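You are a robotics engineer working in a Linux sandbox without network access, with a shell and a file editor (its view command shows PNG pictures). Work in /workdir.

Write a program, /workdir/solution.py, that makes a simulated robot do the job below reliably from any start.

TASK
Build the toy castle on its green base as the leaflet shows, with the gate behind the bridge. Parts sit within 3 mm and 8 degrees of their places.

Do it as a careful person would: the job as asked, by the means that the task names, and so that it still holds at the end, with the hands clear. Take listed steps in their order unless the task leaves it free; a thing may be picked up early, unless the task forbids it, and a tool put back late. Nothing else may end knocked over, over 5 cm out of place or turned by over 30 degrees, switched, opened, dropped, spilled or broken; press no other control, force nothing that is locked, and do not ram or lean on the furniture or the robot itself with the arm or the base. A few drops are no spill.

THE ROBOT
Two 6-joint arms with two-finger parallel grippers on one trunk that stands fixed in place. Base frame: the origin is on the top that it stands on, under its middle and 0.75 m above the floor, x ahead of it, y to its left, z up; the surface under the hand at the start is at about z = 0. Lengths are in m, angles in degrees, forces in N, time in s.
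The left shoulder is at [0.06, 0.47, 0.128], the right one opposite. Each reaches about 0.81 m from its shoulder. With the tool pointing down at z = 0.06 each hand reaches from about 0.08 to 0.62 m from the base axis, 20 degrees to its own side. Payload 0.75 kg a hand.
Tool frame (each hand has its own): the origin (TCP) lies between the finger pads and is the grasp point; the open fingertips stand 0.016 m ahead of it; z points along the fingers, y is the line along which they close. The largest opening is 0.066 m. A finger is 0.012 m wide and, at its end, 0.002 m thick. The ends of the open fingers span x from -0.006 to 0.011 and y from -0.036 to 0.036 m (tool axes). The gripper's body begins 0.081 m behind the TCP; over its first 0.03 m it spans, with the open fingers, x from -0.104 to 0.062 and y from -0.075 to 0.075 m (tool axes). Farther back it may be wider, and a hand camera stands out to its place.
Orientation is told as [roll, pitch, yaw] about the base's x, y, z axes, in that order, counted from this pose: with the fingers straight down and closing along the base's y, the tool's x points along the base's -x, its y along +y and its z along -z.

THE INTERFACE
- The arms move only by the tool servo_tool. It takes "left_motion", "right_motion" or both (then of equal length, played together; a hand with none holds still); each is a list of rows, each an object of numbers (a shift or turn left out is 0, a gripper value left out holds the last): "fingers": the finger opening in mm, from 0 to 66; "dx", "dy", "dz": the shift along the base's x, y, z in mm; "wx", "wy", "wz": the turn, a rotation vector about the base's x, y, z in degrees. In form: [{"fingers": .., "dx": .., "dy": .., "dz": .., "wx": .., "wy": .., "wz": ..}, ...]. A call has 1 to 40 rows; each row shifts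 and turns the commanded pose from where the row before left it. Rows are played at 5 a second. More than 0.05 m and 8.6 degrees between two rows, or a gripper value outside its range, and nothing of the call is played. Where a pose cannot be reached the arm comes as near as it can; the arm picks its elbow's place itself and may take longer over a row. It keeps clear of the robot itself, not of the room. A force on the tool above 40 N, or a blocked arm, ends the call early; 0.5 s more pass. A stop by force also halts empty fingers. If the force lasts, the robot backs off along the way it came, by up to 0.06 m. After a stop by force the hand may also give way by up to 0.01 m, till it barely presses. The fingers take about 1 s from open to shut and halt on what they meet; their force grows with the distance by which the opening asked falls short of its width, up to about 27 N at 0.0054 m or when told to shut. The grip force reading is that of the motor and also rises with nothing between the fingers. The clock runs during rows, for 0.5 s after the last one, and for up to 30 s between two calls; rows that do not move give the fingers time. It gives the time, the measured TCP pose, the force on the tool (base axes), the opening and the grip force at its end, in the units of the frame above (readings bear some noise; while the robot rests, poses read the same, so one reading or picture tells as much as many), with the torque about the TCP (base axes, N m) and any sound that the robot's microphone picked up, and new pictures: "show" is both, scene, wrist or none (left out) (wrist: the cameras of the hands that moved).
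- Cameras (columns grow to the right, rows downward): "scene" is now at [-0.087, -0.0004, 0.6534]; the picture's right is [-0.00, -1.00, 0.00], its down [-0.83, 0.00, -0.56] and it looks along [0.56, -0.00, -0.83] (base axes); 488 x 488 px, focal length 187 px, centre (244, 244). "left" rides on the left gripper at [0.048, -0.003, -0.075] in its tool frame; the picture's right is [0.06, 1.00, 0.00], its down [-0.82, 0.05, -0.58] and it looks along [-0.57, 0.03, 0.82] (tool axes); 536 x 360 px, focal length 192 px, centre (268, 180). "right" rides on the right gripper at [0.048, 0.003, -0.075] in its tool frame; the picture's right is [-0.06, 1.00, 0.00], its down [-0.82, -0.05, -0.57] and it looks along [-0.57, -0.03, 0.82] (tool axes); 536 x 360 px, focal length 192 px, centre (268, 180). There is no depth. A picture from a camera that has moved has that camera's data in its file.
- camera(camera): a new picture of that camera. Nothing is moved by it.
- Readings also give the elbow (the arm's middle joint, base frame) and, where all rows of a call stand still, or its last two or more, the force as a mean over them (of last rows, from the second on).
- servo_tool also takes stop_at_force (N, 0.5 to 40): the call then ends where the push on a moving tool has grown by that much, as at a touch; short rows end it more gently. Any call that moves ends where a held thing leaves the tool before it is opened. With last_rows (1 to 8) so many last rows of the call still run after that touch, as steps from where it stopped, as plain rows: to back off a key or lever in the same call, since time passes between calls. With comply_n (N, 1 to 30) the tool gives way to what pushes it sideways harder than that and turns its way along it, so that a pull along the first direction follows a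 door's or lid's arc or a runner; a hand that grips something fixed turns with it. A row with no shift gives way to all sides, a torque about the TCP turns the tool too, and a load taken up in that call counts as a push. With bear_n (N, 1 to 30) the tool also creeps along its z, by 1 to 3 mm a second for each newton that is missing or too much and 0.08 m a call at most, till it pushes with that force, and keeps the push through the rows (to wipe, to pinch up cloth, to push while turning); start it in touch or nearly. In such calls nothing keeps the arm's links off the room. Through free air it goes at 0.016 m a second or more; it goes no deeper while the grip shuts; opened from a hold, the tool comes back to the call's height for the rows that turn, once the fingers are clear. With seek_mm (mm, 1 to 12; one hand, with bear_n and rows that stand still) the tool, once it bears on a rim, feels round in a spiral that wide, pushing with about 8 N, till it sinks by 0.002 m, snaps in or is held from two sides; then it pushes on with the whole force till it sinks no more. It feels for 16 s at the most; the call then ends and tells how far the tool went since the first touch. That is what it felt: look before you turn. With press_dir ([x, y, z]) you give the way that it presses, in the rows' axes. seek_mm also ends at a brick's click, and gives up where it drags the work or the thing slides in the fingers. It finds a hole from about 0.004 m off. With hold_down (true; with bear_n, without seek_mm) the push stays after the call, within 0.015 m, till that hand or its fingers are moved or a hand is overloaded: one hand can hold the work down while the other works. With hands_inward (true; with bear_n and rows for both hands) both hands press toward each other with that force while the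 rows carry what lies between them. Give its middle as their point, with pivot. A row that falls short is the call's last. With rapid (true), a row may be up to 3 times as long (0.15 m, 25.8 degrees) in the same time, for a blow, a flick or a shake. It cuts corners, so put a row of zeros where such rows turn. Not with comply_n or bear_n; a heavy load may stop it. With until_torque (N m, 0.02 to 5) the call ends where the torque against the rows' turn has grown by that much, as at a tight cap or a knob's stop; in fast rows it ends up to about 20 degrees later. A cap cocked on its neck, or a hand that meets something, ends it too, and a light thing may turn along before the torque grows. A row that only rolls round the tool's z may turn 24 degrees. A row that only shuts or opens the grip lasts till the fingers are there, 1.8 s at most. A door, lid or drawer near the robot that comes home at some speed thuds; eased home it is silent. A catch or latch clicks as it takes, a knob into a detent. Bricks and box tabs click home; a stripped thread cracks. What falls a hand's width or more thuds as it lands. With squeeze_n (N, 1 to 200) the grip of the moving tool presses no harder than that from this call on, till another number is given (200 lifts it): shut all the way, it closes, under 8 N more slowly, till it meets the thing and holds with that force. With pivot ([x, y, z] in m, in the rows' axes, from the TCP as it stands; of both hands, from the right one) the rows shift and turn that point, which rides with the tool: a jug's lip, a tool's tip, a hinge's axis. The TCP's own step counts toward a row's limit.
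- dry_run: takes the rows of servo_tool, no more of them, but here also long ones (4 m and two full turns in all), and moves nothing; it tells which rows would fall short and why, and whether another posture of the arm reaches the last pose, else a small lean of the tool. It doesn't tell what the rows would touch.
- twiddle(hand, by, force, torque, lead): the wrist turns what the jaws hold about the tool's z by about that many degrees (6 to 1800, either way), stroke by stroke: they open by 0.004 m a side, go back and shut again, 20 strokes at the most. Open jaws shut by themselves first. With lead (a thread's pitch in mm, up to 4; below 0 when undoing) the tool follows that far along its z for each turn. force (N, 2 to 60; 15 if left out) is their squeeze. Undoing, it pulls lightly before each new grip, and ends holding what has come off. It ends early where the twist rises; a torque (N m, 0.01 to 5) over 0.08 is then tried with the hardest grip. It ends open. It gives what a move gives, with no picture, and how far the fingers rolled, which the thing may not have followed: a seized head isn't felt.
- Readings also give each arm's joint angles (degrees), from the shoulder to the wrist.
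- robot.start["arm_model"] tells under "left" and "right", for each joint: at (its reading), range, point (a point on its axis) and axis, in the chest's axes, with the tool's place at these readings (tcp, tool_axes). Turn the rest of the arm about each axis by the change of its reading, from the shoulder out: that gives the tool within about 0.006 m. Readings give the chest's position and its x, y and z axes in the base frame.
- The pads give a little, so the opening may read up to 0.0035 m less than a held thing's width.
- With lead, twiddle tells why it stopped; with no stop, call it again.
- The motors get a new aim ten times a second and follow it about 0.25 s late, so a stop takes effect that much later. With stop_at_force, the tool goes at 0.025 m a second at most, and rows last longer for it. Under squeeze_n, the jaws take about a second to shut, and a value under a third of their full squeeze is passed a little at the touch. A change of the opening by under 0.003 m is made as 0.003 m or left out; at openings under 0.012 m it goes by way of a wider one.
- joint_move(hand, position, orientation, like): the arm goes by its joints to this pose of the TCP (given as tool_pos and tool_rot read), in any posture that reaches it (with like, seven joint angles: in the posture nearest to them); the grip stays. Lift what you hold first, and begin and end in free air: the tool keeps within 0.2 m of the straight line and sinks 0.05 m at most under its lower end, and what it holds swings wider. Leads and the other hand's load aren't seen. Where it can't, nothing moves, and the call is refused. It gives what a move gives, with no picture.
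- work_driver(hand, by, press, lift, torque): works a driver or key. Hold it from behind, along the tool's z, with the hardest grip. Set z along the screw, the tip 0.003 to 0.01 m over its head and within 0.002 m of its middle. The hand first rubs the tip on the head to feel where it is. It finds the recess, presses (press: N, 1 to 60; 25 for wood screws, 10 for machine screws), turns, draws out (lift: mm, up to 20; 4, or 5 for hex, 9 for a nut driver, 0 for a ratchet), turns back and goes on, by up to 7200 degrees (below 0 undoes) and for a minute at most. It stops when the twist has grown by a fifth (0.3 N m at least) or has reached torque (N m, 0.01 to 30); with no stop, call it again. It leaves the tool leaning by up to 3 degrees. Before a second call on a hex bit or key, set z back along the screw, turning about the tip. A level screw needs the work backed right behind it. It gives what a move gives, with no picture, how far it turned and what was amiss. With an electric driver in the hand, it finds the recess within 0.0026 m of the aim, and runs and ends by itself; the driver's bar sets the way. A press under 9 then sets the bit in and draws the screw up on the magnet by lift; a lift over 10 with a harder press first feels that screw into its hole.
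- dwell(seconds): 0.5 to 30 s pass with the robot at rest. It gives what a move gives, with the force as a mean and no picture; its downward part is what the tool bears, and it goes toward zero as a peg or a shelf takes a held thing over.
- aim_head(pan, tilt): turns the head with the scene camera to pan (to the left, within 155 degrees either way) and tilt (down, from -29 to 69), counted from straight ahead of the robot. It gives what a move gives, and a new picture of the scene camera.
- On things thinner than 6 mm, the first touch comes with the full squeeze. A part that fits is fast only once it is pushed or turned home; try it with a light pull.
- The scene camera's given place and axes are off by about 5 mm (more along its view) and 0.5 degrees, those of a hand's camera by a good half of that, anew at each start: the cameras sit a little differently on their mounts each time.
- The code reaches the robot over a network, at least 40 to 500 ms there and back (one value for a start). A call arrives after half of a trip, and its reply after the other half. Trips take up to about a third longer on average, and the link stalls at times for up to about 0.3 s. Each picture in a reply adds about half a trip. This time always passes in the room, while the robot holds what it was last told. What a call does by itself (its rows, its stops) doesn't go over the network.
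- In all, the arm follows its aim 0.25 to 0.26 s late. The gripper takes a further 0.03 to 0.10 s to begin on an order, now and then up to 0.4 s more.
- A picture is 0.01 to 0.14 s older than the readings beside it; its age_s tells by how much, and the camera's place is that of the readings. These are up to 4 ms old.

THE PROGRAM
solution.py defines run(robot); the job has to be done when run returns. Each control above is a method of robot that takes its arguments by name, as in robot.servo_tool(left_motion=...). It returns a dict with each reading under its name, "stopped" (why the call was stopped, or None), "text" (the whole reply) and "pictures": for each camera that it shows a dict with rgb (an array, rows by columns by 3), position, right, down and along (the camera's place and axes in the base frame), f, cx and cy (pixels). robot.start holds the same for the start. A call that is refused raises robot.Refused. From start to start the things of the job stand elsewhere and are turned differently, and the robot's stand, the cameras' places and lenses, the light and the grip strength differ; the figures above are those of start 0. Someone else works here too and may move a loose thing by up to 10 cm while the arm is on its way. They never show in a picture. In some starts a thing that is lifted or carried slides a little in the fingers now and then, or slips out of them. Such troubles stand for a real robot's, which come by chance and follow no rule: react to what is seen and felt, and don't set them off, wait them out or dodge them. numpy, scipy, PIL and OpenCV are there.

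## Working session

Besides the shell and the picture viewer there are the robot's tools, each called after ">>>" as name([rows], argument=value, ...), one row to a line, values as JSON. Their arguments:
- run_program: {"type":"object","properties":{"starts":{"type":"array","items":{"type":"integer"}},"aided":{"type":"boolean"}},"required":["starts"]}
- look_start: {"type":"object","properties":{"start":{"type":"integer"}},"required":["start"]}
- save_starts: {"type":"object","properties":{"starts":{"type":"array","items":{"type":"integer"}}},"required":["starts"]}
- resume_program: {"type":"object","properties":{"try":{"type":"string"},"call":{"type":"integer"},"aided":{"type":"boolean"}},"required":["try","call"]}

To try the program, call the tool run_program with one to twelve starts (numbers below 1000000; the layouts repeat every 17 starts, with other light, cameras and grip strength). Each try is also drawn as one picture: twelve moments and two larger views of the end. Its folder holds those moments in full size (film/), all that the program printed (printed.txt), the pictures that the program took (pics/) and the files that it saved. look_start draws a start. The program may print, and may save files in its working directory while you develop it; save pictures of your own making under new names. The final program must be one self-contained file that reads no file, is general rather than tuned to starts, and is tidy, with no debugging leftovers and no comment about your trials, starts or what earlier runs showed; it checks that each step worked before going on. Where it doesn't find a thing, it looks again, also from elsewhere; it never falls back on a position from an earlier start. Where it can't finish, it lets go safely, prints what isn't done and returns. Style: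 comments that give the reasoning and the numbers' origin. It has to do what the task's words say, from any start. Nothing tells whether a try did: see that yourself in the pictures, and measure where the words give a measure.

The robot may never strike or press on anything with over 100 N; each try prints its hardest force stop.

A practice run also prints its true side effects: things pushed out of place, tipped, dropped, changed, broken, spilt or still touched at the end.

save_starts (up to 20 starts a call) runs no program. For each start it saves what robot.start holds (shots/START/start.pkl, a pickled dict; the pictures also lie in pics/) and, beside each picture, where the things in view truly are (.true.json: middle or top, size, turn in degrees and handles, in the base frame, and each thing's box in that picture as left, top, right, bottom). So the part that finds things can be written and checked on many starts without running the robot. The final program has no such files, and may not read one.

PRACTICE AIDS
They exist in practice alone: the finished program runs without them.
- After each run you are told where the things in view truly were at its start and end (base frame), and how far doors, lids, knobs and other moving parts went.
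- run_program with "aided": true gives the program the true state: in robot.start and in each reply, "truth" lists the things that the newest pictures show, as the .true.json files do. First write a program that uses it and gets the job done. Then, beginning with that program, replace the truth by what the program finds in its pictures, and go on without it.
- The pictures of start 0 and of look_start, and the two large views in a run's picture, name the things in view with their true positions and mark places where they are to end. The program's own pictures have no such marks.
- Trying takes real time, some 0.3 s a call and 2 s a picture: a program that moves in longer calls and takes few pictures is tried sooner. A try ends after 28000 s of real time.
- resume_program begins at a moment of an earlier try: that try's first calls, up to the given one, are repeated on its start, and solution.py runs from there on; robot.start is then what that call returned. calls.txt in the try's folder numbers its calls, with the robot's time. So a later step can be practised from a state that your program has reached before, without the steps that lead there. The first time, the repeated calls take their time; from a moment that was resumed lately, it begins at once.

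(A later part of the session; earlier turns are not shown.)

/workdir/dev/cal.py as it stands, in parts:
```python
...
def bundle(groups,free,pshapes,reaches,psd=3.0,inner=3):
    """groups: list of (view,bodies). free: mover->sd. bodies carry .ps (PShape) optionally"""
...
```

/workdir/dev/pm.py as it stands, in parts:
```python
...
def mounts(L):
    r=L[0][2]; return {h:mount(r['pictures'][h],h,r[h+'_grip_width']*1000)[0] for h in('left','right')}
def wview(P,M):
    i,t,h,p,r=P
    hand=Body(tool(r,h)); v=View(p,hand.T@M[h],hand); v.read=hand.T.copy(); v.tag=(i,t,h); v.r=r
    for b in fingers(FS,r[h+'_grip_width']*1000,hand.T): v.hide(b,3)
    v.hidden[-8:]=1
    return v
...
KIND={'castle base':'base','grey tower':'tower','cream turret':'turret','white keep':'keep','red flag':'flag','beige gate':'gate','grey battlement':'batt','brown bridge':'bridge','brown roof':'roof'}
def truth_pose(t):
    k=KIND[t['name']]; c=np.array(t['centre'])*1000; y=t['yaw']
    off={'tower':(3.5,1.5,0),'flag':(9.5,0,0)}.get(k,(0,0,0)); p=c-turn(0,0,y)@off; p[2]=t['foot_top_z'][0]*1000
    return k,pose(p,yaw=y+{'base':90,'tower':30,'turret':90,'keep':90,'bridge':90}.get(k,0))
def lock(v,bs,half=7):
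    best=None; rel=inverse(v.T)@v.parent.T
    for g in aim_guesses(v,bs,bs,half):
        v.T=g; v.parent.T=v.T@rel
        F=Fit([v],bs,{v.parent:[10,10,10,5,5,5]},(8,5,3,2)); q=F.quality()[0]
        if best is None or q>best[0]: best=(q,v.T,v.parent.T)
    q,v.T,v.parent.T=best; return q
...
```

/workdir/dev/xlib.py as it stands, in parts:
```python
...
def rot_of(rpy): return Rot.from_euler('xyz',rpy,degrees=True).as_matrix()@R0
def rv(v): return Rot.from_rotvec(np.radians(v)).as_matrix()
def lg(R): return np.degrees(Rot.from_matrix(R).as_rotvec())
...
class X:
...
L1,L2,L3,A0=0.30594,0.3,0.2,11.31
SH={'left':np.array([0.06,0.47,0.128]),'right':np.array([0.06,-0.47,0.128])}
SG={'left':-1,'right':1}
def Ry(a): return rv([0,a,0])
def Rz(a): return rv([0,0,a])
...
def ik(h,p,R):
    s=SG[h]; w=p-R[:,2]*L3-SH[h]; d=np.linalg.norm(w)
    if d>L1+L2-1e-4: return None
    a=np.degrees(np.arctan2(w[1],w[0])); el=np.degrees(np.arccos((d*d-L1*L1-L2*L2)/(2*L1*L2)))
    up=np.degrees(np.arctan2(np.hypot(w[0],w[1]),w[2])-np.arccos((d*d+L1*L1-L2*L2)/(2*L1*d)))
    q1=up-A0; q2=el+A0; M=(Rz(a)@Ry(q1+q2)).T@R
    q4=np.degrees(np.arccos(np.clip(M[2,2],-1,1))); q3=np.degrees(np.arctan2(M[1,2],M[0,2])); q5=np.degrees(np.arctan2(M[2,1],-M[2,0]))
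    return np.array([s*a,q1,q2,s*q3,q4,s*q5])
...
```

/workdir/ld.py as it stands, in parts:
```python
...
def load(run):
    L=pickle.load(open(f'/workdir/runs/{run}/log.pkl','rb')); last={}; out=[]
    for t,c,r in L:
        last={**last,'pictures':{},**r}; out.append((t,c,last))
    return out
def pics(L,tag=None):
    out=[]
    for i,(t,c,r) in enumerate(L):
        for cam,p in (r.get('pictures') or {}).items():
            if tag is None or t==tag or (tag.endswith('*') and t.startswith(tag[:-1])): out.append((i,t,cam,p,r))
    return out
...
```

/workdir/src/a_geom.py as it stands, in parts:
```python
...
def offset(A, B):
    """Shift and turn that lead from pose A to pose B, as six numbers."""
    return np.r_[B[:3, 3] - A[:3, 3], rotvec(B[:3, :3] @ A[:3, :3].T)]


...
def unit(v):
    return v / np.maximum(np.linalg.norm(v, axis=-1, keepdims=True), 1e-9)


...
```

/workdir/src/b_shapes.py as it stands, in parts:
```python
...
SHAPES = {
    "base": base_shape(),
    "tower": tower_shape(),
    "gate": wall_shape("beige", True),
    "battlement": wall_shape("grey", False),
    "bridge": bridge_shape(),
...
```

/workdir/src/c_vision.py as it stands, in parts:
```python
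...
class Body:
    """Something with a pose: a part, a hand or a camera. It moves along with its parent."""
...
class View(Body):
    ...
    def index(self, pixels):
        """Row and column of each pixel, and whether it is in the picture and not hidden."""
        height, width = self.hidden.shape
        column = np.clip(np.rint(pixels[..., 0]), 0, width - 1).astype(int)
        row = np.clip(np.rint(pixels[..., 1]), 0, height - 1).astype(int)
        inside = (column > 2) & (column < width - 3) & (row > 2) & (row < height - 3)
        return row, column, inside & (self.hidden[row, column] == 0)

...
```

```bash
cd /workdir; cat > dev/t3.py <<'E'
import sys; sys.path.insert(0,'/workdir'); sys.path.insert(0,'/workdir/dev')
from ld import *; from xlib import *
np.set_printoptions(precision=1,suppress=True,linewidth=200,formatter={'float':lambda x:f'{x:5.1f}'})
L=load('005_start5'); h='left'; p0=None
for t,c,r in L[18:150]:
    if t in('away',) : continue
    if t=='home': break
    p=np.array(r[h+'_tool_pos'])*1000; R=rot_of(r[h+'_tool_rot']); qc=ik(h,*c[h]); q=np.array(r[h+'_joint angles'])[[0,1,3,4,5,6]]
    if t=='at': p0=c[h][0]*1000; Ra=c[h][1]
    if p0 is None: continue
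    print(f'{t:5}',c[h][0]*1000-p0,p-p0,lg(R@Ra.T),q-qc, f'{lg(c[h][1]@Ra.T)[2]:.1f}' if t=='step5' else '')
E
python dev/t3.py | sed 's/  */ /g'
```

```text
at [ 0.0 0.0 0.0] [ -2.7 2.4 7.7] [ -0.5 0.9 -0.7] [ -0.4 -1.1 0.1 2.8 1.1 -2.8] 
dwell [ 0.0 0.0 0.0] [ -2.7 2.5 7.2] [ -0.5 0.9 -0.6] [ -0.4 -1.1 0.1 2.8 1.0 -2.8] 
dwell [ 0.0 0.0 0.0] [ -2.7 2.8 6.9] [ -0.4 1.0 -0.6] [ -0.4 -1.1 0.2 2.8 1.0 -2.8] 
dwell [ 0.0 0.0 0.0] [ -2.7 3.0 6.5] [ -0.4 1.0 -0.6] [ -0.4 -1.1 0.2 2.8 1.0 -2.8] 
dwell [ 0.0 0.0 0.0] [ -2.8 3.3 5.8] [ -0.3 1.0 -0.6] [ -0.4 -1.0 0.3 2.8 1.0 -2.8] 
dwell [ 0.0 0.0 0.0] [ -2.9 3.8 4.7] [ -0.3 1.1 -0.6] [ -0.5 -1.0 0.4 2.9 0.9 -2.8] 
back [ 0.0 0.0 0.0] [ -3.9 4.1 -4.6] [ 0.8 1.7 -0.7] [ -0.4 0.2 0.3 2.9 1.0 -2.8] 
back [ 0.0 0.0 0.0] [ -3.0 8.0 3.7] [ -0.0 1.1 -0.4] [ -0.7 -1.4 1.2 2.8 0.7 -2.9] 
back [ 0.0 0.0 0.0] [ -4.6 8.0 3.6] [ -0.1 1.2 -0.5] [ -0.6 -1.5 1.4 3.0 0.6 -3.0] 
back [ 0.0 0.0 0.0] [ -5.1 4.0 -3.0] [ 0.7 1.5 -0.6] [ -0.2 -0.1 0.3 2.4 1.2 -2.3] 
back [ 0.0 0.0 0.0] [ -4.1 2.7 9.7] [ -0.5 0.9 -0.8] [ -0.3 -1.5 0.1 2.7 1.3 -2.6] 
back [ 0.0 0.0 0.0] [ -6.1 7.1 -8.2] [ 1.2 1.8 -0.7] [ -0.3 -0.0 1.1 2.7 0.8 -2.7] 
back [ 0.0 0.0 0.0] [ -4.2 4.5 -3.2] [ 0.6 1.5 -0.5] [ -0.3 -0.1 0.4 2.4 1.0 -2.3] 
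back [ 0.0 0.0 0.0] [ -1.8 4.5 -1.5] [ 0.3 1.6 -0.8] [ -0.8 -0.1 0.2 3.5 1.1 -3.7] 
back0 [ 0.0 0.0 0.0] [ -1.4 3.8 9.3] [ -0.6 1.1 -0.7] [ -0.7 -1.4 0.1 3.4 1.3 -3.6] 
step0 [ 1.0 0.0 0.0] [ -1.4 4.0 9.1] [ -0.6 1.1 -0.7] [ -0.6 -1.5 0.2 3.2 1.2 -3.4] 
step0 [ 2.0 0.0 0.0] [ -1.2 4.6 7.6] [ -0.4 1.1 -0.9] [ -0.6 -1.4 0.5 3.3 1.2 -3.7] 
step0 [ 3.0 0.0 0.0] [ -1.2 4.7 7.4] [ -0.4 1.1 -0.9] [ -0.6 -1.4 0.6 3.2 1.1 -3.5] 
step0 [ 4.0 0.0 0.0] [ -0.3 5.4 6.1] [ -0.2 1.1 -1.0] [ -0.5 -1.3 0.7 3.2 1.1 -3.5] 
step0 [ 5.0 0.0 0.0] [ 0.8 5.6 5.9] [ -0.2 1.1 -1.0] [ -0.6 -1.4 0.8 3.2 1.1 -3.6] 
step0 [ 6.0 0.0 0.0] [ 1.0 5.9 5.2] [ -0.1 1.2 -1.0] [ -0.5 -1.4 0.9 3.1 1.0 -3.5] 
step0 [ 5.0 0.0 0.0] [ 1.1 5.9 5.2] [ -0.2 1.1 -1.0] [ -0.6 -1.3 0.7 3.3 1.1 -3.7] 
step0 [ 4.0 0.0 0.0] [ 1.2 5.8 5.2] [ -0.2 1.2 -0.8] [ -0.7 -1.2 0.6 3.4 1.1 -3.7] 
step0 [ 3.0 0.0 0.0] [ 0.5 5.2 5.2] [ -0.3 1.3 -0.8] [ -0.8 -1.1 0.5 3.3 1.1 -3.6] 
step0 [ 2.0 0.0 0.0] [ 0.3 5.1 5.1] [ -0.3 1.3 -0.7] [ -0.9 -1.1 0.4 3.4 1.2 -3.7] 
step0 [ 1.0 0.0 0.0] [ -0.9 4.7 5.0] [ -0.2 1.3 -0.7] [ -0.8 -1.0 0.3 3.3 1.1 -3.6] 
step0 [ 0.0 0.0 0.0] [ -1.5 4.8 4.4] [ -0.2 1.3 -0.7] [ -0.8 -0.9 0.3 3.5 1.2 -3.7] 
step0 [ -1.0 0.0 0.0] [ -2.5 4.6 4.0] [ -0.1 1.4 -0.7] [ -0.9 -0.8 0.2 3.4 1.2 -3.6] 
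step0 [ -2.0 0.0 0.0] [ -3.2 4.9 3.5] [ -0.0 1.4 -0.7] [ -0.9 -0.8 0.3 3.5 1.1 -3.7] 
step0 [ -3.0 0.0 0.0] [ -4.2 5.6 2.0] [ -0.0 1.4 -0.7] [ -0.9 -0.7 0.4 3.5 1.1 -3.8] 
step0 [ -4.0 0.0 0.0] [ -5.6 4.8 2.1] [ -0.0 1.4 -0.7] [ -0.8 -0.6 0.3 3.5 1.0 -3.7] 
step0 [ -5.0 0.0 0.0] [ -6.5 5.5 1.0] [ 0.2 1.4 -0.6] [ -0.9 -0.5 0.3 3.5 1.0 -3.8] 
step0 [ -6.0 0.0 0.0] [ -7.7 5.3 0.9] [ 0.2 1.4 -0.7] [ -0.9 -0.4 0.3 3.5 1.1 -3.8] 
step0 [ -5.0 0.0 0.0] [ -7.8 5.3 0.9] [ 0.2 1.4 -0.7] [ -0.8 -0.5 0.4 3.3 1.0 -3.6] 
step0 [ -4.0 0.0 0.0] [ -7.8 5.4 0.8] [ 0.3 1.4 -0.9] [ -0.6 -0.7 0.6 3.3 1.0 -3.6] 
step0 [ -3.0 0.0 0.0] [ -7.9 5.4 0.8] [ 0.3 1.4 -0.9] [ -0.5 -0.8 0.7 3.1 1.0 -3.4] 
step0 [ -2.0 0.0 0.0] [ -6.6 5.9 0.8] [ 0.3 1.4 -0.9] [ -0.6 -0.9 0.8 3.2 0.9 -3.4] 
step0 [ -1.0 0.0 0.0] [ -5.5 6.2 0.9] [ 0.2 1.4 -0.9] [ -0.6 -0.9 0.9 3.2 0.9 -3.4] 
step0 [ 0.0 0.0 0.0] [ -5.1 6.4 1.0] [ 0.2 1.4 -0.9] [ -0.5 -1.0 1.0 3.2 0.9 -3.4] 
back0 [ 0.0 0.0 0.0] [ -3.4 4.1 8.7] [ -0.6 1.0 -0.8] [ -0.5 -1.5 0.4 3.3 1.1 -3.4] 
step1 [ 0.0 1.0 0.0] [ -3.5 4.3 8.5] [ -0.5 1.0 -0.8] [ -0.6 -1.4 0.2 3.2 1.1 -3.3] 
step1 [ 0.0 2.0 0.0] [ -3.2 4.8 7.7] [ -0.4 1.1 -0.9] [ -0.5 -1.2 0.1 3.1 1.2 -3.4] 
step1 [ 0.0 3.0 0.0] [ -3.4 6.2 6.2] [ -0.2 1.2 -0.9] [ -0.5 -1.0 0.2 3.2 1.3 -3.4] 
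step1 [ 0.0 4.0 0.0] [ -3.4 7.1 4.9] [ -0.1 1.2 -0.9] [ -0.5 -0.8 0.1 3.2 1.3 -3.4] 
step1 [ 0.0 5.0 0.0] [ -3.7 8.1 3.7] [ -0.0 1.3 -0.9] [ -0.5 -0.7 0.1 3.1 1.2 -3.5] 
step1 [ 0.0 6.0 0.0] [ -3.9 9.3 2.3] [ 0.1 1.4 -0.9] [ -0.4 -0.5 0.2 3.2 1.2 -3.4] 
step1 [ 0.0 5.0 0.0] [ -3.9 9.4 2.3] [ 0.1 1.4 -0.9] [ -0.5 -0.8 0.4 3.2 1.0 -3.6] 
step1 [ 0.0 4.0 0.0] [ -3.9 9.4 2.3] [ 0.1 1.4 -0.9] [ -0.6 -0.9 0.6 3.3 1.0 -3.7] 
step1 [ 0.0 3.0 0.0] [ -3.9 9.4 2.3] [ 0.1 1.4 -0.8] [ -0.6 -1.1 0.9 3.4 0.9 -3.6] 
step1 [ 0.0 2.0 0.0] [ -3.8 9.3 2.4] [ -0.0 1.4 -0.8] [ -0.7 -1.2 1.1 3.3 0.8 -3.6] 
step1 [ 0.0 1.0 0.0] [ -3.8 9.1 2.6] [ -0.0 1.4 -0.8] [ -0.8 -1.3 1.3 3.4 0.8 -3.7] 
step1 [ 0.0 0.0 0.0] [ -3.2 8.8 2.8] [ -0.1 1.4 -0.7] [ -0.8 -1.4 1.4 3.5 0.8 -3.7] 
step1 [ 0.0 -1.0 0.0] [ -3.1 6.9 3.6] [ -0.2 1.3 -0.7] [ -0.9 -1.4 1.2 3.4 0.7 -3.6] 
step1 [ 0.0 -2.0 0.0] [ -3.5 6.0 3.4] [ -0.2 1.3 -0.7] [ -0.8 -1.4 1.3 3.4 0.7 -3.5] 
step1 [ 0.0 -3.0 0.0] [ -3.0 5.4 4.0] [ -0.2 1.3 -0.7] [ -0.8 -1.5 1.3 3.4 0.7 -3.6] 
step1 [ 0.0 -4.0 0.0] [ -3.3 4.0 4.0] [ -0.2 1.3 -0.7] [ -0.8 -1.5 1.3 3.4 0.6 -3.6] 
step1 [ 0.0 -5.0 0.0] [ -2.6 2.8 4.3] [ -0.2 1.3 -0.7] [ -0.9 -1.4 1.2 3.4 0.8 -3.7] 
step1 [ 0.0 -6.0 0.0] [ -3.1 1.4 4.9] [ -0.3 1.3 -0.7] [ -0.8 -1.5 1.2 3.3 0.8 -3.5] 
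step1 [ 0.0 -5.0 0.0] [ -3.2 1.2 4.9] [ -0.2 1.2 -0.7] [ -0.7 -1.3 0.9 3.3 0.9 -3.6] 
step1 [ 0.0 -4.0 0.0] [ -3.1 1.2 4.8] [ -0.2 1.2 -0.8] [ -0.6 -1.2 0.6 3.2 0.9 -3.5] 
step1 [ 0.0 -3.0 0.0] [ -3.2 1.2 4.8] [ -0.2 1.2 -0.8] [ -0.5 -1.0 0.5 3.1 1.0 -3.4] 
step1 [ 0.0 -2.0 0.0] [ -3.3 1.2 4.6] [ -0.1 1.2 -0.9] [ -0.5 -0.9 0.3 3.2 1.1 -3.4] 
step1 [ 0.0 -1.0 0.0] [ -3.2 2.1 4.0] [ -0.0 1.3 -0.9] [ -0.5 -0.8 0.1 3.1 1.2 -3.4] 
step1 [ 0.0 0.0 0.0] [ -3.3 3.1 2.8] [ 0.0 1.3 -0.9] [ -0.5 -0.6 0.1 3.2 1.2 -3.4] 
back0 [ 0.0 0.0 0.0] [ -3.3 3.3 8.5] [ -0.6 1.0 -0.8] [ -0.5 -1.3 0.3 3.2 1.1 -3.4] 
step2 [ 0.0 0.0 2.0] [ -3.3 3.4 8.3] [ -0.5 1.0 -0.8] [ -0.5 -1.1 0.5 3.1 0.7 -3.4] 
step2 [ 0.0 0.0 4.0] [ -3.7 4.6 7.3] [ -0.2 1.2 -0.8] [ -0.5 -1.0 0.7 3.1 0.8 -3.4] 
step2 [ 0.0 0.0 6.0] [ -4.0 4.8 7.4] [ -0.0 1.3 -0.8] [ -0.5 -0.8 0.8 3.1 0.6 -3.4] 
step2 [ 0.0 0.0 8.0] [ -4.5 6.4 6.6] [ 0.4 1.5 -0.9] [ -0.5 -0.6 1.0 3.1 0.8 -3.3] 
step2 [ 0.0 0.0 10.0] [ -4.8 6.9 6.4] [ 0.6 1.6 -0.9] [ -0.6 -0.4 1.1 3.1 0.6 -3.3] 
step2 [ 0.0 0.0 12.0] [ -4.2 6.2 8.3] [ 0.6 1.6 -0.9] [ -0.6 -0.4 0.8 3.1 0.7 -3.3] 
step2 [ 0.0 0.0 10.0] [ -4.2 6.2 8.5] [ 0.6 1.6 -0.9] [ -0.6 -0.5 0.7 3.1 1.1 -3.3] 
step2 [ 0.0 0.0 8.0] [ -3.9 5.7 8.8] [ 0.4 1.5 -0.9] [ -0.6 -0.7 0.5 3.1 1.3 -3.3] 
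step2 [ 0.0 0.0 6.0] [ -3.7 4.8 9.3] [ 0.1 1.4 -0.9] [ -0.6 -0.9 0.3 3.1 1.3 -3.4] 
step2 [ 0.0 0.0 4.0] [ -3.0 3.7 9.5] [ -0.2 1.2 -0.8] [ -0.6 -1.1 0.3 3.2 1.2 -3.5] 
step2 [ 0.0 0.0 2.0] [ -3.1 4.0 8.9] [ -0.3 1.1 -0.8] [ -0.6 -1.2 0.3 3.2 1.2 -3.5] 
step2 [ 0.0 0.0 0.0] [ -3.1 3.9 8.2] [ -0.4 1.1 -0.8] [ -0.6 -1.4 0.3 3.3 1.3 -3.5] 
step2 [ 0.0 0.0 -2.0] [ -3.1 4.3 6.9] [ -0.5 1.0 -0.8] [ -0.6 -1.5 0.5 3.3 1.1 -3.5] 
step2 [ 0.0 0.0 -4.0] [ -3.4 4.3 5.5] [ -0.5 1.0 -0.8] [ -0.6 -1.6 0.4 3.3 1.2 -3.6] 
step2 [ 0.0 0.0 -6.0] [ -3.1 3.9 2.8] [ -0.5 1.0 -0.8] [ -0.5 -1.5 0.3 3.3 1.2 -3.6] 
step2 [ 0.0 0.0 -8.0] [ -3.0 3.8 1.0] [ -0.5 1.0 -0.8] [ -0.5 -1.4 0.3 3.3 1.2 -3.6] 
step2 [ 0.0 0.0 -10.0] [ -3.1 3.6 -0.6] [ -0.6 1.0 -0.8] [ -0.5 -1.5 0.3 3.4 1.2 -3.6] 
step2 [ 0.0 0.0 -12.0] [ -3.1 3.5 -3.3] [ -0.5 1.0 -0.8] [ -0.5 -1.4 0.3 3.5 1.2 -3.6] 
step2 [ 0.0 0.0 -10.0] [ -3.1 3.7 -3.5] [ -0.5 1.0 -0.8] [ -0.5 -1.2 0.4 3.4 0.9 -3.6] 
step2 [ 0.0 0.0 -8.0] [ -3.2 4.4 -3.9] [ -0.3 1.1 -0.8] [ -0.5 -1.0 0.7 3.3 0.7 -3.6] 
step2 [ 0.0 0.0 -6.0] [ -3.8 5.1 -4.4] [ -0.0 1.3 -0.8] [ -0.6 -0.9 0.8 3.3 0.7 -3.6] 
step2 [ 0.0 0.0 -4.0] [ -4.3 6.1 -4.9] [ 0.3 1.5 -0.8] [ -0.6 -0.7 1.0 3.3 0.7 -3.6] 
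step2 [ 0.0 0.0 -2.0] [ -4.8 7.0 -5.3] [ 0.6 1.6 -0.8] [ -0.6 -0.5 1.1 3.3 0.7 -3.5] 
step2 [ 0.0 0.0 0.0] [ -4.9 7.2 -4.9] [ 0.7 1.7 -0.8] [ -0.6 -0.3 1.1 3.3 0.7 -3.5] 
back0 [ 0.0 0.0 0.0] [ -2.4 2.9 10.1] [ -0.6 1.0 -0.8] [ -0.6 -1.3 -0.1 3.3 1.5 -3.4] 
step5 [ 0.0 0.0 0.0] [ -1.1 3.4 9.8] [ -0.6 0.8 -0.3] [ -0.8 -1.3 0.0 3.1 1.2 -3.5] 0.5
step5 [ 0.0 0.0 0.0] [ -1.4 3.4 9.1] [ -0.6 1.0 0.5] [ -0.7 -1.3 0.0 3.1 1.2 -3.2] 1.0
step5 [ 0.0 0.0 0.0] [ -1.3 3.5 8.8] [ -0.5 0.9 1.1] [ -0.6 -1.3 0.2 2.7 1.1 -2.7] 1.5
step5 [ 0.0 0.0 0.0] [ -1.1 3.7 8.4] [ -0.5 0.8 1.1] [ -0.7 -1.2 0.2 3.2 0.9 -3.7] 2.0
step5 [ 0.0 0.0 0.0] [ -1.9 4.6 7.2] [ -0.3 0.9 1.1] [ -0.6 -1.2 0.5 2.6 1.0 -2.7] 1.5
step5 [ 0.0 0.0 0.0] [ -2.7 4.2 6.0] [ -0.5 0.9 0.6] [ -0.5 -1.2 0.6 2.4 0.6 -2.4] 1.0
step5 [ 0.0 0.0 0.0] [ -3.9 4.0 5.5] [ -0.5 1.0 -0.4] [ -0.5 -1.2 0.6 3.3 0.6 -3.6] 0.5
step5 [ 0.0 0.0 0.0] [ -3.7 4.2 5.4] [ -0.4 1.1 -0.4] [ -0.4 -1.2 0.6 2.8 0.7 -2.5] 0.0
step5 [ 0.0 0.0 0.0] [ -4.2 4.7 5.2] [ -0.2 1.1 -1.0] [ -0.3 -1.2 0.6 2.5 0.9 -2.4] -0.5
step5 [ 0.0 0.0 0.0] [ -3.9 4.9 5.1] [ -0.2 1.1 -1.8] [ -0.5 -1.2 0.6 2.9 1.0 -3.0] -1.0
step5 [ 0.0 0.0 0.0] [ -4.4 4.6 5.0] [ -0.2 1.1 -2.4] [ -0.5 -1.2 0.7 3.0 1.0 -3.3] -1.5
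step5 [ 0.0 0.0 0.0] [ -4.3 4.7 4.9] [ -0.3 1.1 -2.5] [ -0.4 -1.2 0.7 2.7 1.0 -2.6] -2.0
step5 [ 0.0 0.0 0.0] [ -4.2 4.7 4.9] [ -0.4 1.3 -2.3] [ -0.6 -1.2 0.7 3.5 1.0 -3.6] -1.5
step5 [ 0.0 0.0 0.0] [ -4.1 4.8 4.8] [ -0.3 1.4 -2.1] [ -0.7 -1.2 0.7 4.0 0.9 -4.2] -1.0
step5 [ 0.0 0.0 0.0] [ -2.2 6.4 4.2] [ -0.1 1.4 -1.0] [ -0.8 -1.2 0.7 3.3 1.1 -3.4] -0.5
step5 [ 0.0 0.0 0.0] [ -2.2 5.9 4.6] [ -0.3 1.3 -0.3] [ -0.7 -1.2 0.7 3.2 0.9 -3.0] 0.0
desc [ 0.0 0.0 35.0] [ -1.7 4.6 32.2] [ 0.4 1.7 -0.4] [ -0.7 0.0 0.3 2.6 1.0 -2.4] 
desc [ 0.0 0.0 30.0] [ -1.7 4.2 30.8] [ 0.1 1.5 -0.4] [ -0.7 -0.4 0.2 2.8 1.0 -2.6] 
desc [ 0.0 0.0 25.0] [ -1.5 4.1 29.6] [ -0.3 1.3 -0.4] [ -0.7 -0.7 0.2 2.8 1.2 -2.6] 
desc [ 0.0 0.0 20.0] [ -2.0 4.8 26.4] [ -0.4 1.1 -0.4] [ -0.7 -1.1 0.4 2.8 1.0 -2.6] 
desc [ 0.0 0.0 15.0] [ -2.1 4.5 23.7] [ -0.7 1.1 -0.5] [ -0.7 -1.4 0.4 2.8 0.9 -2.7] 
desc [ 0.0 0.0 10.0] [ -2.2 4.1 19.4] [ -0.7 1.1 -0.5] [ -0.6 -1.5 0.4 3.0 1.0 -2.8] 
desc [ 0.0 0.0 5.0] [ -2.3 4.5 14.1] [ -0.7 1.1 -0.5] [ -0.6 -1.6 0.5 3.0 0.9 -2.9] 
desc [ 0.0 0.0 -0.0] [ -2.4 4.4 8.5] [ -0.7 1.1 -0.5] [ -0.6 -1.5 0.5 3.1 1.0 -2.9] 
desc [ 0.0 0.0 -5.0] [ -2.4 4.4 4.1] [ -0.7 1.1 -0.5] [ -0.6 -1.6 0.5 3.1 1.0 -3.1] 
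```

```bash
cd /workdir; cat > dev/t4.py <<'E'
import sys; sys.path.insert(0,'/workdir'); sys.path.insert(0,'/workdir/dev')
from ld import *; from xlib import *
from scipy.optimize import least_squares
np.set_printoptions(precision=2,suppress=True,linewidth=200)
def grav(h,q):
    s=SG[h]; A=Rz(s*q[0]); e=A@Ry(q[1]+A0)@[0,0,L1]; B=A@Ry(q[1]+q[2]); w=e+B@[0,0,L2]
    C=B@Rz(s*q[3]); R=C@Ry(q[4]); t=w+R[:,2]*.1
    ax=[A[:,1],A[:,1],s*B[:,2],C[:,1]]; pt=[0*e,e,w,w]
    return [np.cross(t-p,[0,0,-1])@a for a,p in zip(ax,pt)]
for run in('005_start5','005_start8'):
  L=load(run)
  for h in('left','right'):
    seq=[]; prev=L[0][1][h]
    for t,c,r in L[1:]:
        if np.abs(c[h][0]-prev[0]).max()+np.abs(c[h][1]-prev[1]).max()<1e-9: continue
        w=lg(c[h][1]@prev[1].T); n=1 if np.abs(c[h][0]-prev[0]).max()<.006 else 6
        seq.append((t,[(prev[0]+(c[h][0]-prev[0])*f,rv(w*f)@prev[1]) for f in np.arange(1,n+1)/n],ik(h,np.array(r[h+'_tool_pos']),rot_of(r[h+'_tool_rot']))))
        prev=c[h]
    G=np.array([grav(h,s[2]) for s in seq])
    def res(x):
        q=None; out=[]; D=rv(x[3:6])
        for (t,path,qr),g in zip(seq,G):
            f=x[6:12].copy(); f[1:3]+=x[16:18]*(np.abs(g[:2])-.35)
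            for p,R in path:
                c=ik(h,p+x[:3]/1000,R@D); q=c if q is None else np.clip(q,c-f,c+f)
            out.append(qr-q-np.r_[0,x[12:16]*g,0])
        return np.array(out)
    W=np.array([2,2,2,.7,1,.5])
    s=least_squares(lambda x:np.r_[(res(x)*W).ravel(),x[12:]*.05],np.r_[np.zeros(6),np.full(6,.4),np.zeros(6)],loss='soft_l1',f_scale=.3,max_nfev=12)
    x=s.x; r=res(x); big=np.array([len(s[1])>1 for s in seq])
    print(run,h,'off',x[:6],'f',x[6:12],'g',x[12:16],'fl',x[16:],'\n   res big',r[big].std(0),'small',r[~big].std(0) if (~big).any() else '')
    print('   start',L[0][2][h+'_tool_pos'],L[0][2][h+'_tool_rot'])
E
time python dev/t4.py
```

```text
005_start5 left off [-0.15  0.45  3.91  1.31 -0.1   0.12] f [0.11 0.71 0.33 0.26 0.7  0.11] g [-0.7   2.59 -0.01  0.33] fl [0.39 0.1 ] 
   res big [0.29 0.65 0.87 0.31 0.72 0.46] small [0.08 0.1  0.18 0.22 0.35 0.31]
   start [0.2884, -0.0075, 0.2103] [0.9, 0.4, -0.2]
005_start5 right off [-0.85 -1.31  1.67 -0.43 -0.59 -0.03] f [0.08 0.49 0.47 0.05 0.21 0.18] g [2.02 1.55 2.43 1.14] fl [1.76 1.28] 
   res big [0.18 0.15 0.19 0.2  0.16 0.18] small [0.03 0.07 0.13 0.13 0.15 0.2 ]
   start [0.3144, -0.3264, 0.283] [-0.5, 0.6, 0.2]
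005_start8 left off [-0.73  1.23  5.53  0.09 -0.98 -0.07] f [0.11 0.46 0.5  0.2  0.19 0.25] g [ 1.81  2.57  0.7  -2.18] fl [1.92 2.32] 
   res big [0.19 0.35 0.59 0.14 0.38 0.28] small [0.08 0.1  0.19 0.18 0.17 0.26]
   start [0.3952, 0.4706, 0.2029] [0.2, 0.9, -0.1]
005_start8 right off [-0.6  -0.14  1.21 -0.17 -0.52 -0.2 ] f [0.09 0.53 0.46 0.08 0.19 0.1 ] g [ 1.5   2.7   1.47 -2.13] fl [2.26 0.43] 
   res big [0.17 0.19 0.26 0.13 0.22 0.22] small [0.08 0.13 0.11 0.3  0.11 0.31]
   start [0.3259, -0.412, 0.3365] [-0.2, 0.7, 0.0]
real	0m10.327s
user	0m12.462s
sys	0m0.089s
```

```bash
cd /workdir; cat > dev/t5.py <<'E'
from pm import *
from b_shapes import SHAPES
NAME={'batt':'battlement'}
def truth_bodies(tr):
    return [Body(T,SHAPES[NAME.get(k,k)]) for k,T in (truth_pose(t) for t in tr if t['name'] in KIND)]
out={}
for run in sys.argv[1:]:
    L=load(run); M=mounts(L)
    tr={}
    for t,c,r in L:
        for x in r.get('truth') or []: tr[(x['name'],tuple(x['centre'][:2]))]=x
    bs=truth_bodies(tr.values()); vs=[]
    for P in pics(L):
        if P[2]=='scene' or P[1]=='start': continue
        v=wview(P,M); q=lock(v,bs,8); vs.append(v); v.q=q
    good=[v for v in vs if v.q>0.5]
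    free={v.parent:[5,5,5,2,2,2] for v in good}; free.update({b:[.4,.4,.01,.01,.01,.4] for b in bs})
    qs=bundle([(v,bs) for v in good],free,[],(2,2))
    print(run,len(bs),np.array([v.q for v in vs]),qs)
    out[run]=[(v.tag,v.read,v.parent.T,v.r[v.tag[2]+'_joint angles']) for v in good]
pickle.dump(out,open('/workdir/tmp/t5.pkl','wb'))
E
cd dev; time python t5.py 005_start5 005_start8
```

```text
005_start5 16 [0.86 0.85 0.83 0.84 0.82 0.84 0.82 0.83 0.88 0.76 0.77 0.75 0.8  0.77 0.82 0.79 0.88 0.9  0.9  0.89 0.89 0.89 0.88 0.89 0.79 0.82 0.76 0.79 0.8  0.79 0.82 0.79 0.81
 0.75 0.73 0.76 0.72 0.79 0.76 0.77 0.83 0.86 0.83 0.84 0.85 0.83 0.84 0.83] [0.87 0.85 0.83 0.86 0.84 0.84 0.85 0.84 0.88 0.77 0.79 0.77 0.8  0.78 0.83 0.8  0.89 0.9  0.9  0.89 0.89 0.9  0.89 0.9  0.81 0.81 0.78 0.79 0.82 0.8  0.83 0.8  0.81
 0.79 0.74 0.8  0.74 0.8  0.78 0.77 0.85 0.87 0.85 0.86 0.86 0.85 0.85 0.85]
005_start8 16 [0.84 0.8  0.8  0.78 0.8  0.79 0.8  0.8  0.82 0.73 0.73 0.72 0.75 0.71 0.79 0.74 0.84 0.84 0.84 0.85 0.83 0.85 0.85 0.84 0.77 0.79 0.8  0.8  0.78 0.82 0.81 0.78 0.77
 0.75 0.73 0.82 0.74 0.77 0.77 0.78 0.82 0.81 0.82 0.82 0.81 0.82 0.84 0.83] [0.86 0.83 0.83 0.8  0.81 0.8  0.83 0.83 0.84 0.74 0.74 0.73 0.75 0.72 0.8  0.75 0.88 0.88 0.88 0.89 0.87 0.87 0.88 0.87 0.81 0.82 0.81 0.8  0.8  0.83 0.81 0.8  0.8
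 0.8  0.76 0.83 0.74 0.8  0.79 0.78 0.85 0.85 0.86 0.84 0.83 0.86 0.86 0.85]
real	0m59.572s
user	1m0.708s
sys	0m1.383s
```

```bash
cd /workdir; cat > dev/t6.py <<'E'
from pm import *
import xlib
from scipy.optimize import least_squares
D=pickle.load(open('/workdir/tmp/t5.pkl','rb'))
def chain(h,q):
    s=xlib.SG[h]; Ry,Rz=xlib.Ry,xlib.Rz; A=Rz(s*q[0]); S=xlib.SH[h]*1000; e=S+A@Ry(q[1]+11.31)@[0,0,305.94]; B=A@Ry(q[1]+q[2]); w=e+B@[0,0,300]
    C=B@Rz(s*q[3]); R=C@Ry(q[4])@Rz(s*q[5]); t=w+R[:,2]*200
    ax=np.array([s*UP,A[:,1],A[:,1],s*B[:,2],C[:,1],s*R[:,2]]); pt=np.array([S,S,e,w,w,w])
    J=np.vstack([np.radians(np.cross(ax,t-pt)).T,ax.T])
    g=lambda c,k:np.cross(c-pt[k],[0,0,-1e-3])@ax[k]
    cg=w+R[:,2]*100
    G=np.array([0,g(cg,1)+.7*g((e+w)/2,1)+.8*g((S+e)/2,1),g(cg,2)+.7*g((e+w)/2,2),g(cg,3),g(cg,4),0])
    return J,G,R
for run,rows in D.items():
  for h in('left','right'):
    R=[r for r in rows if r[0][2]==h]
    E=np.array([offset(r[1],r[2]) for r in R]); Q=[xlib.ik(h,r[1][:3,3]/1000,r[1][:3,:3]) for r in R]
    C=[chain(h,q) for q in Q]
    print(run,h,'mean',E.mean(0),'sd',E.std(0))
    if '-v' in sys.argv:
        for r,e,q,c in zip(R,E,Q,C): print(r[0][1],q.round(0),e.round(1),np.linalg.solve(c[0],e).round(1))
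    W=np.array([1,1,1,4,4,4.])
    def fit(name,cols,sd):
        A=np.array([cols(*c) for c in C]); n=A.shape[2]
        x=np.linalg.lstsq(np.vstack([(A*W[:,None]).reshape(-1,n),np.diag(1/np.array(sd))]),np.r_[(E*W).ravel(),np.zeros(n)],rcond=None)[0]
        print('  ',name,x,'res',(E-A@x).std(0)); return E-A@x
    tl=lambda R:np.block([[R,0*R],[0*R,R]])
    fit('joints',lambda J,G,R:J,[5]*6)
    fit('j+sag',lambda J,G,R:np.c_[J,(J*G)[:,1:5]],[5]*6+[20]*4)
    fit('j+tool',lambda J,G,R:np.c_[J,tl(R)[:,:5]],[5]*6+[10]*3+[5]*2)
    r=fit('j+sag+tool',lambda J,G,R:np.c_[J,(J*G)[:,1:5],tl(R)[:,:5]],[5]*6+[20]*4+[10]*3+[5]*2)
    print(E[16:]-E[16:].mean(0))
E
cd dev; python t6.py
```

```text
005_start5 left mean [ 0.15 -2.27 -3.21  1.1  -1.89  2.  ] sd [2.08 2.03 1.17 0.84 0.78 0.83]
   joints [ 1.14  0.34  0.21 -2.71 -0.92  3.49] res [1.42 0.9  0.9  0.15 0.13 0.16]
   j+sag [ 1.14 -0.04 -1.25 -2.71 -0.93  3.49  0.54  3.69 -0.45  0.22] res [1.35 0.94 0.73 0.13 0.14 0.16]
   j+tool [ 1.05  0.37  0.16 -2.55 -0.9   3.36  0.29 -0.56  0.02 -0.36  0.01] res [1.33 0.79 0.82 0.15 0.2  0.07]
   j+sag+tool [ 1.05  0.02 -1.24 -2.56 -0.88  3.37  0.46  3.51  0.54  0.2   0.16 -0.52  0.29 -0.34  0.02] res [1.23 0.88 0.69 0.13 0.2  0.07]
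[[-0.28 -0.05 -0.11 -0.03 -0.   -0.01]
 [-0.02 -0.02 -0.08 -0.04  0.07 -0.03]
 [ 0.12 -0.06 -0.11 -0.01  0.01 -0.07]
 [ 0.02  0.06  0.16  0.02 -0.01  0.02]
 [-0.02  0.06  0.07  0.02  0.02  0.05]
 [ 0.13  0.05  0.09 -0.   -0.04 -0.01]
 [ 0.21 -0.12  0.1  -0.01 -0.04  0.03]
 [-0.16  0.08 -0.13  0.07  0.    0.02]]
005_start5 right mean [ 1.93 -6.78  1.76 -0.04  2.38  1.02] sd [2.06 1.76 1.55 0.82 0.5  0.5 ]
   joints [-1.48 -0.02 -0.48  2.12  2.06 -2.89] res [2.32 1.26 0.69 0.25 0.23 0.21]
   j+sag [-1.48  0.47 -0.74  2.12  2.05 -2.89 -0.72  0.54 -4.98  3.32] res [2.1  1.38 0.42 0.31 0.22 0.21]
   j+tool [-1.28  0.1  -0.45  1.82  1.85 -2.6   0.77 -1.13 -1.29 -0.56  0.03] res [1.75 1.24 0.9  0.24 0.27 0.08]
   j+sag+tool [-1.28  0.81 -1.26  1.8   1.91 -2.59 -0.96  1.71 -6.37  1.94  1.03 -1.04 -1.33 -0.59 -0.04] res [1.53 1.33 0.58 0.24 0.28 0.08]
[[-0.09  0.02  0.04 -0.01  0.05  0.  ]
 [-0.03  0.03 -0.03 -0.02  0.01  0.06]
 [-0.01 -0.07  0.04 -0.02  0.03 -0.03]
 [-0.06  0.05 -0.06 -0.04 -0.07  0.  ]
 [-0.03 -0.16  0.03  0.01 -0.01  0.02]
 [ 0.1  -0.02  0.03 -0.01  0.   -0.04]
 [-0.13 -0.1  -0.07  0.06  0.02  0.01]
 [ 0.25  0.26  0.02  0.03 -0.03 -0.03]]
005_start8 left mean [-2.26 -1.53  1.23 -1.47  0.03  2.58] sd [1.04 0.81 0.9  0.54 0.71 0.21]
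   joints [ 0.25 -0.62  0.7   0.33 -1.21  2.95] res [0.57 0.95 1.31 0.06 0.17 0.09]
   j+sag [ 0.25 -1.11  0.43  0.33 -1.2   2.95  0.68  0.83  7.23 -2.76] res [0.52 0.93 0.73 0.16 0.2  0.09]
   j+tool [ 0.22 -0.42  0.36  0.27 -0.98  2.94  1.5  -0.37  0.06  0.16 -0.25] res [0.49 0.7  0.91 0.08 0.09 0.05]
   j+sag+tool [ 0.24 -0.84  0.68  0.27 -0.98  2.96  0.54 -0.6   6.07 -1.09  1.31 -0.22  0.15  0.17 -0.24] res [0.35 0.63 0.4  0.14 0.1  0.05]
[[-0.09  0.06 -0.05  0.02 -0.06  0.02]
 [ 0.12  0.03  0.03  0.04  0.06  0.01]
 [ 0.03  0.09  0.2   0.01  0.01  0.  ]
 [-0.2  -0.04  0.05 -0.02 -0.07  0.03]
 [ 0.14 -0.01  0.05  0.03  0.07 -0.06]
 [-0.19 -0.13 -0.24 -0.02 -0.02  0.01]
 [ 0.08 -0.11  0.05 -0.04 -0.05  0.04]
 [ 0.11  0.11 -0.09 -0.02  0.04 -0.05]]
005_start8 right mean [-1.28 -0.45  1.56  1.79  1.36  1.43] sd [2.19 1.53 0.88 0.81 0.72 0.76]
   joints [-0.93 -0.53  0.43  2.76 -0.32 -3.01] res [0.86 1.13 1.02 0.11 0.11 0.08]
   j+sag [-0.94 -1.04  0.89  2.76 -0.32 -3.01  0.76 -1.03  3.83 -1.98] res [1.   1.02 0.62 0.1  0.11 0.07]
   j+tool [-0.89 -0.33  0.22  2.62 -0.24 -2.93  1.16  0.17 -0.5  -0.25 -0.17] res [0.47 1.2  0.51 0.06 0.08 0.07]
   j+sag+tool [-0.9  -0.68  0.55  2.63 -0.29 -2.93  0.49 -0.62  2.58 -1.97  1.03  0.12 -0.63 -0.24 -0.13] res [0.58 1.1  0.3  0.07 0.08 0.07]
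[[-0.1   0.23  0.03  0.01 -0.   -0.01]
 [-0.08  0.01 -0.02 -0.03  0.02 -0.02]
 [ 0.1  -0.01  0.07 -0.03 -0.01 -0.03]
 [-0.11 -0.08 -0.04  0.03 -0.02  0.05]
 [ 0.13 -0.16  0.02 -0.04 -0.03  0.03]
 [-0.14  0.24  0.07  0.03  0.   -0.01]
 [ 0.03 -0.18 -0.07  0.01  0.04  0.01]
 [ 0.17 -0.05 -0.05  0.02 -0.   -0.03]]
```

```bash
cd /workdir/dev; python - <<'E'
s=open('t6.py').read()
s=s[:s.index("    fit('joints'")]+'''
    I=np.eye(6)
    fit('j+xyz',lambda J,G,R,X:np.c_[J,I[:,:3]],[5]*6+[10]*3)
    fit('j+base',lambda J,G,R,X:np.c_[J,I[:,:3],X[:,:2]],[5]*6+[10]*3+[2]*2)
    fit('j+len',lambda J,G,R,X:np.c_[J,X[:,2:]],[5]*6+[10]*3)
    fit('j+xyz+sag',lambda J,G,R,X:np.c_[J,I[:,:3],(J*G)[:,1:3]],[5]*6+[10]*3+[5]*2)
    fit('j+xyz+tool',lambda J,G,R,X:np.c_[J,I[:,:3],tl(R)[:,:5]],[5]*6+[10]*3+[5]*3+[1]*2)
    fit('j+base+sag+tool',lambda J,G,R,X:np.c_[J,I[:,:3],X[:,:2],(J*G)[:,1:3],tl(R)[:,:5]],[5]*6+[10]*3+[2]*2+[5]*2+[5]*3+[1]*2)
'''
s=s.replace("return J,G,R","X=np.c_[np.vstack([np.radians(np.cross(np.eye(3)[:2],t-S)).T,np.eye(3)[:2].T]),np.vstack([np.array([unit(e-S),unit(w-e),R[:,2]]).T,np.zeros((3,3))])]\n    return J,G,R,X")
open('t6.py','w').write(s)
E
python t6.py
```

```text
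005_start5 left mean [ 0.15 -2.27 -3.21  1.1  -1.89  2.  ] sd [2.08 2.03 1.17 0.84 0.78 0.83]
   j+xyz [ 0.5   0.51  0.26 -2.74 -1.13  2.88 -4.72 -2.61  1.37] res [0.86 0.67 0.85 0.09 0.13 0.13]
   j+base [ 0.7   0.36  0.32 -2.28 -1.04  3.08 -1.7  -1.26  0.58  0.33 -0.53] res [0.27 0.23 0.23 0.05 0.06 0.05]
   j+len [ 1.14  0.32  0.33 -2.71 -1.01  3.49  0.99 -0.14  0.36] res [1.28 1.03 0.92 0.14 0.14 0.16]
   j+xyz+sag [ 0.55  0.11 -1.05 -2.75 -1.05  2.93 -4.03 -2.92  0.83  0.4   3.44] res [0.91 0.64 0.76 0.08 0.09 0.14]
   j+xyz+tool [ 0.53  0.44  0.18 -2.67 -1.    2.9  -4.47 -3.29 -0.25  0.53  0.78 -0.91 -0.21  0.02] res [0.68 0.5  0.79 0.09 0.15 0.08]
   j+base+sag+tool [ 0.71  0.3   0.2  -2.29 -1.02  3.1  -1.38 -1.71  0.25  0.27 -0.58  0.09  0.37  0.45  0.04  0.01  0.03  0.06] res [0.22 0.17 0.15 0.04 0.05 0.05]
005_start5 right mean [ 1.93 -6.78  1.76 -0.04  2.38  1.02] sd [2.06 1.76 1.55 0.82 0.5  0.5 ]
   j+xyz [-0.26 -0.31 -0.28  2.15  2.21 -1.74  8.78 -4.81 -0.83] res [1.06 1.   0.42 0.12 0.11 0.16]
   j+base [-0.5  -0.26 -0.31  1.69  2.06 -1.93  5.73 -3.37  0.37  0.23  0.58] res [0.44 0.45 0.56 0.07 0.09 0.08]
   j+len [-1.48 -0.15 -0.22  2.12  1.95 -2.89 -1.12  1.67 -1.98] res [1.79 1.76 0.64 0.26 0.23 0.21]
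   j+xyz+sag [-0.27 -0.08  1.46  2.15  2.2  -1.75  8.51 -5.08 -0.66 -0.24 -4.52] res [1.08 0.96 0.35 0.11 0.09 0.16]
   j+xyz+tool [-0.26 -0.27  0.11  1.98  1.8  -1.69  8.62 -4.62  4.2   0.19  0.31  2.83 -0.31 -0.07] res [0.92 0.67 0.51 0.09 0.14 0.06]
   j+base+sag+tool [-0.48 -0.26 -0.6   1.61  2.05 -1.88  6.03 -2.67  0.6   0.36  0.45  0.14  0.92  0.59 -0.06  0.29 -0.15 -0.02] res [0.35 0.39 0.44 0.06 0.07 0.05]
005_start8 left mean [-2.26 -1.53  1.23 -1.47  0.03  2.58] sd [1.04 0.81 0.9  0.54 0.71 0.21]
   j+xyz [-0.    0.04 -0.06  0.37 -1.25  2.7  -3.98  2.48  0.53] res [0.34 0.25 0.3  0.07 0.18 0.11]
   j+base [-0.05  0.22 -0.07  0.27 -1.26  2.66 -4.59  2.18  0.66 -0.19  0.02] res [0.33 0.24 0.37 0.08 0.16 0.09]
   j+len [ 0.25 -0.2   0.23  0.33 -1.21  2.95 -0.72 -2.31 -0.8 ] res [0.63 0.97 0.9  0.06 0.17 0.09]
   j+xyz+sag [-0.02  0.12 -0.54  0.37 -1.26  2.68 -4.16  2.57  0.62 -0.06  1.15] res [0.34 0.23 0.28 0.07 0.18 0.11]
   j+xyz+tool [-0.05  0.04 -0.09  0.27 -1.12  2.68 -4.12  1.56  0.06  0.39  0.07 -0.42  0.21 -0.16] res [0.26 0.18 0.18 0.04 0.07 0.04]
   j+base+sag+tool [-0.05 -0.04 -0.29  0.24 -1.09  2.68 -4.21  1.36 -0.14 -0.01  0.05  0.06  0.51  0.42  0.13 -0.53  0.2  -0.17] res [0.25 0.18 0.16 0.05 0.07 0.04]
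005_start8 right mean [-1.28 -0.45  1.56  1.79  1.36  1.43] sd [2.19 1.53 0.88 0.81 0.72 0.76]
   j+xyz [-0.87  0.19 -0.33  2.83 -0.34 -2.97 -1.88 -3.86  0.96] res [0.47 0.75 0.49 0.11 0.1  0.09]
   j+base [-0.94  0.16 -0.35  2.71 -0.37 -3.03 -2.7  -3.5   1.26  0.02  0.18] res [0.37 0.69 0.61 0.1  0.11 0.07]
   j+len [-0.94 -0.31  0.35  2.76 -0.46 -3.01  0.36 -1.02 -0.64] res [0.77 1.21 0.93 0.11 0.11 0.08]
   j+xyz+sag [-0.84  0.01  0.44  2.83 -0.31 -2.94 -1.48 -3.75  0.72  0.16 -1.81] res [0.45 0.74 0.5  0.11 0.1  0.08]
   j+xyz+tool [-0.89  0.22 -0.25  2.7  -0.41 -2.95 -2.25 -3.26  2.58  0.47 -0.21  0.92 -0.21 -0.1 ] res [0.31 0.65 0.45 0.04 0.06 0.06]
   j+base+sag+tool [-0.9   0.21 -0.14  2.64 -0.35 -2.95 -2.36 -2.86  1.79  0.14  0.01  0.12 -0.32  0.53 -0.24  0.48 -0.19 -0.09] res [0.26 0.62 0.47 0.04 0.06 0.06]
```

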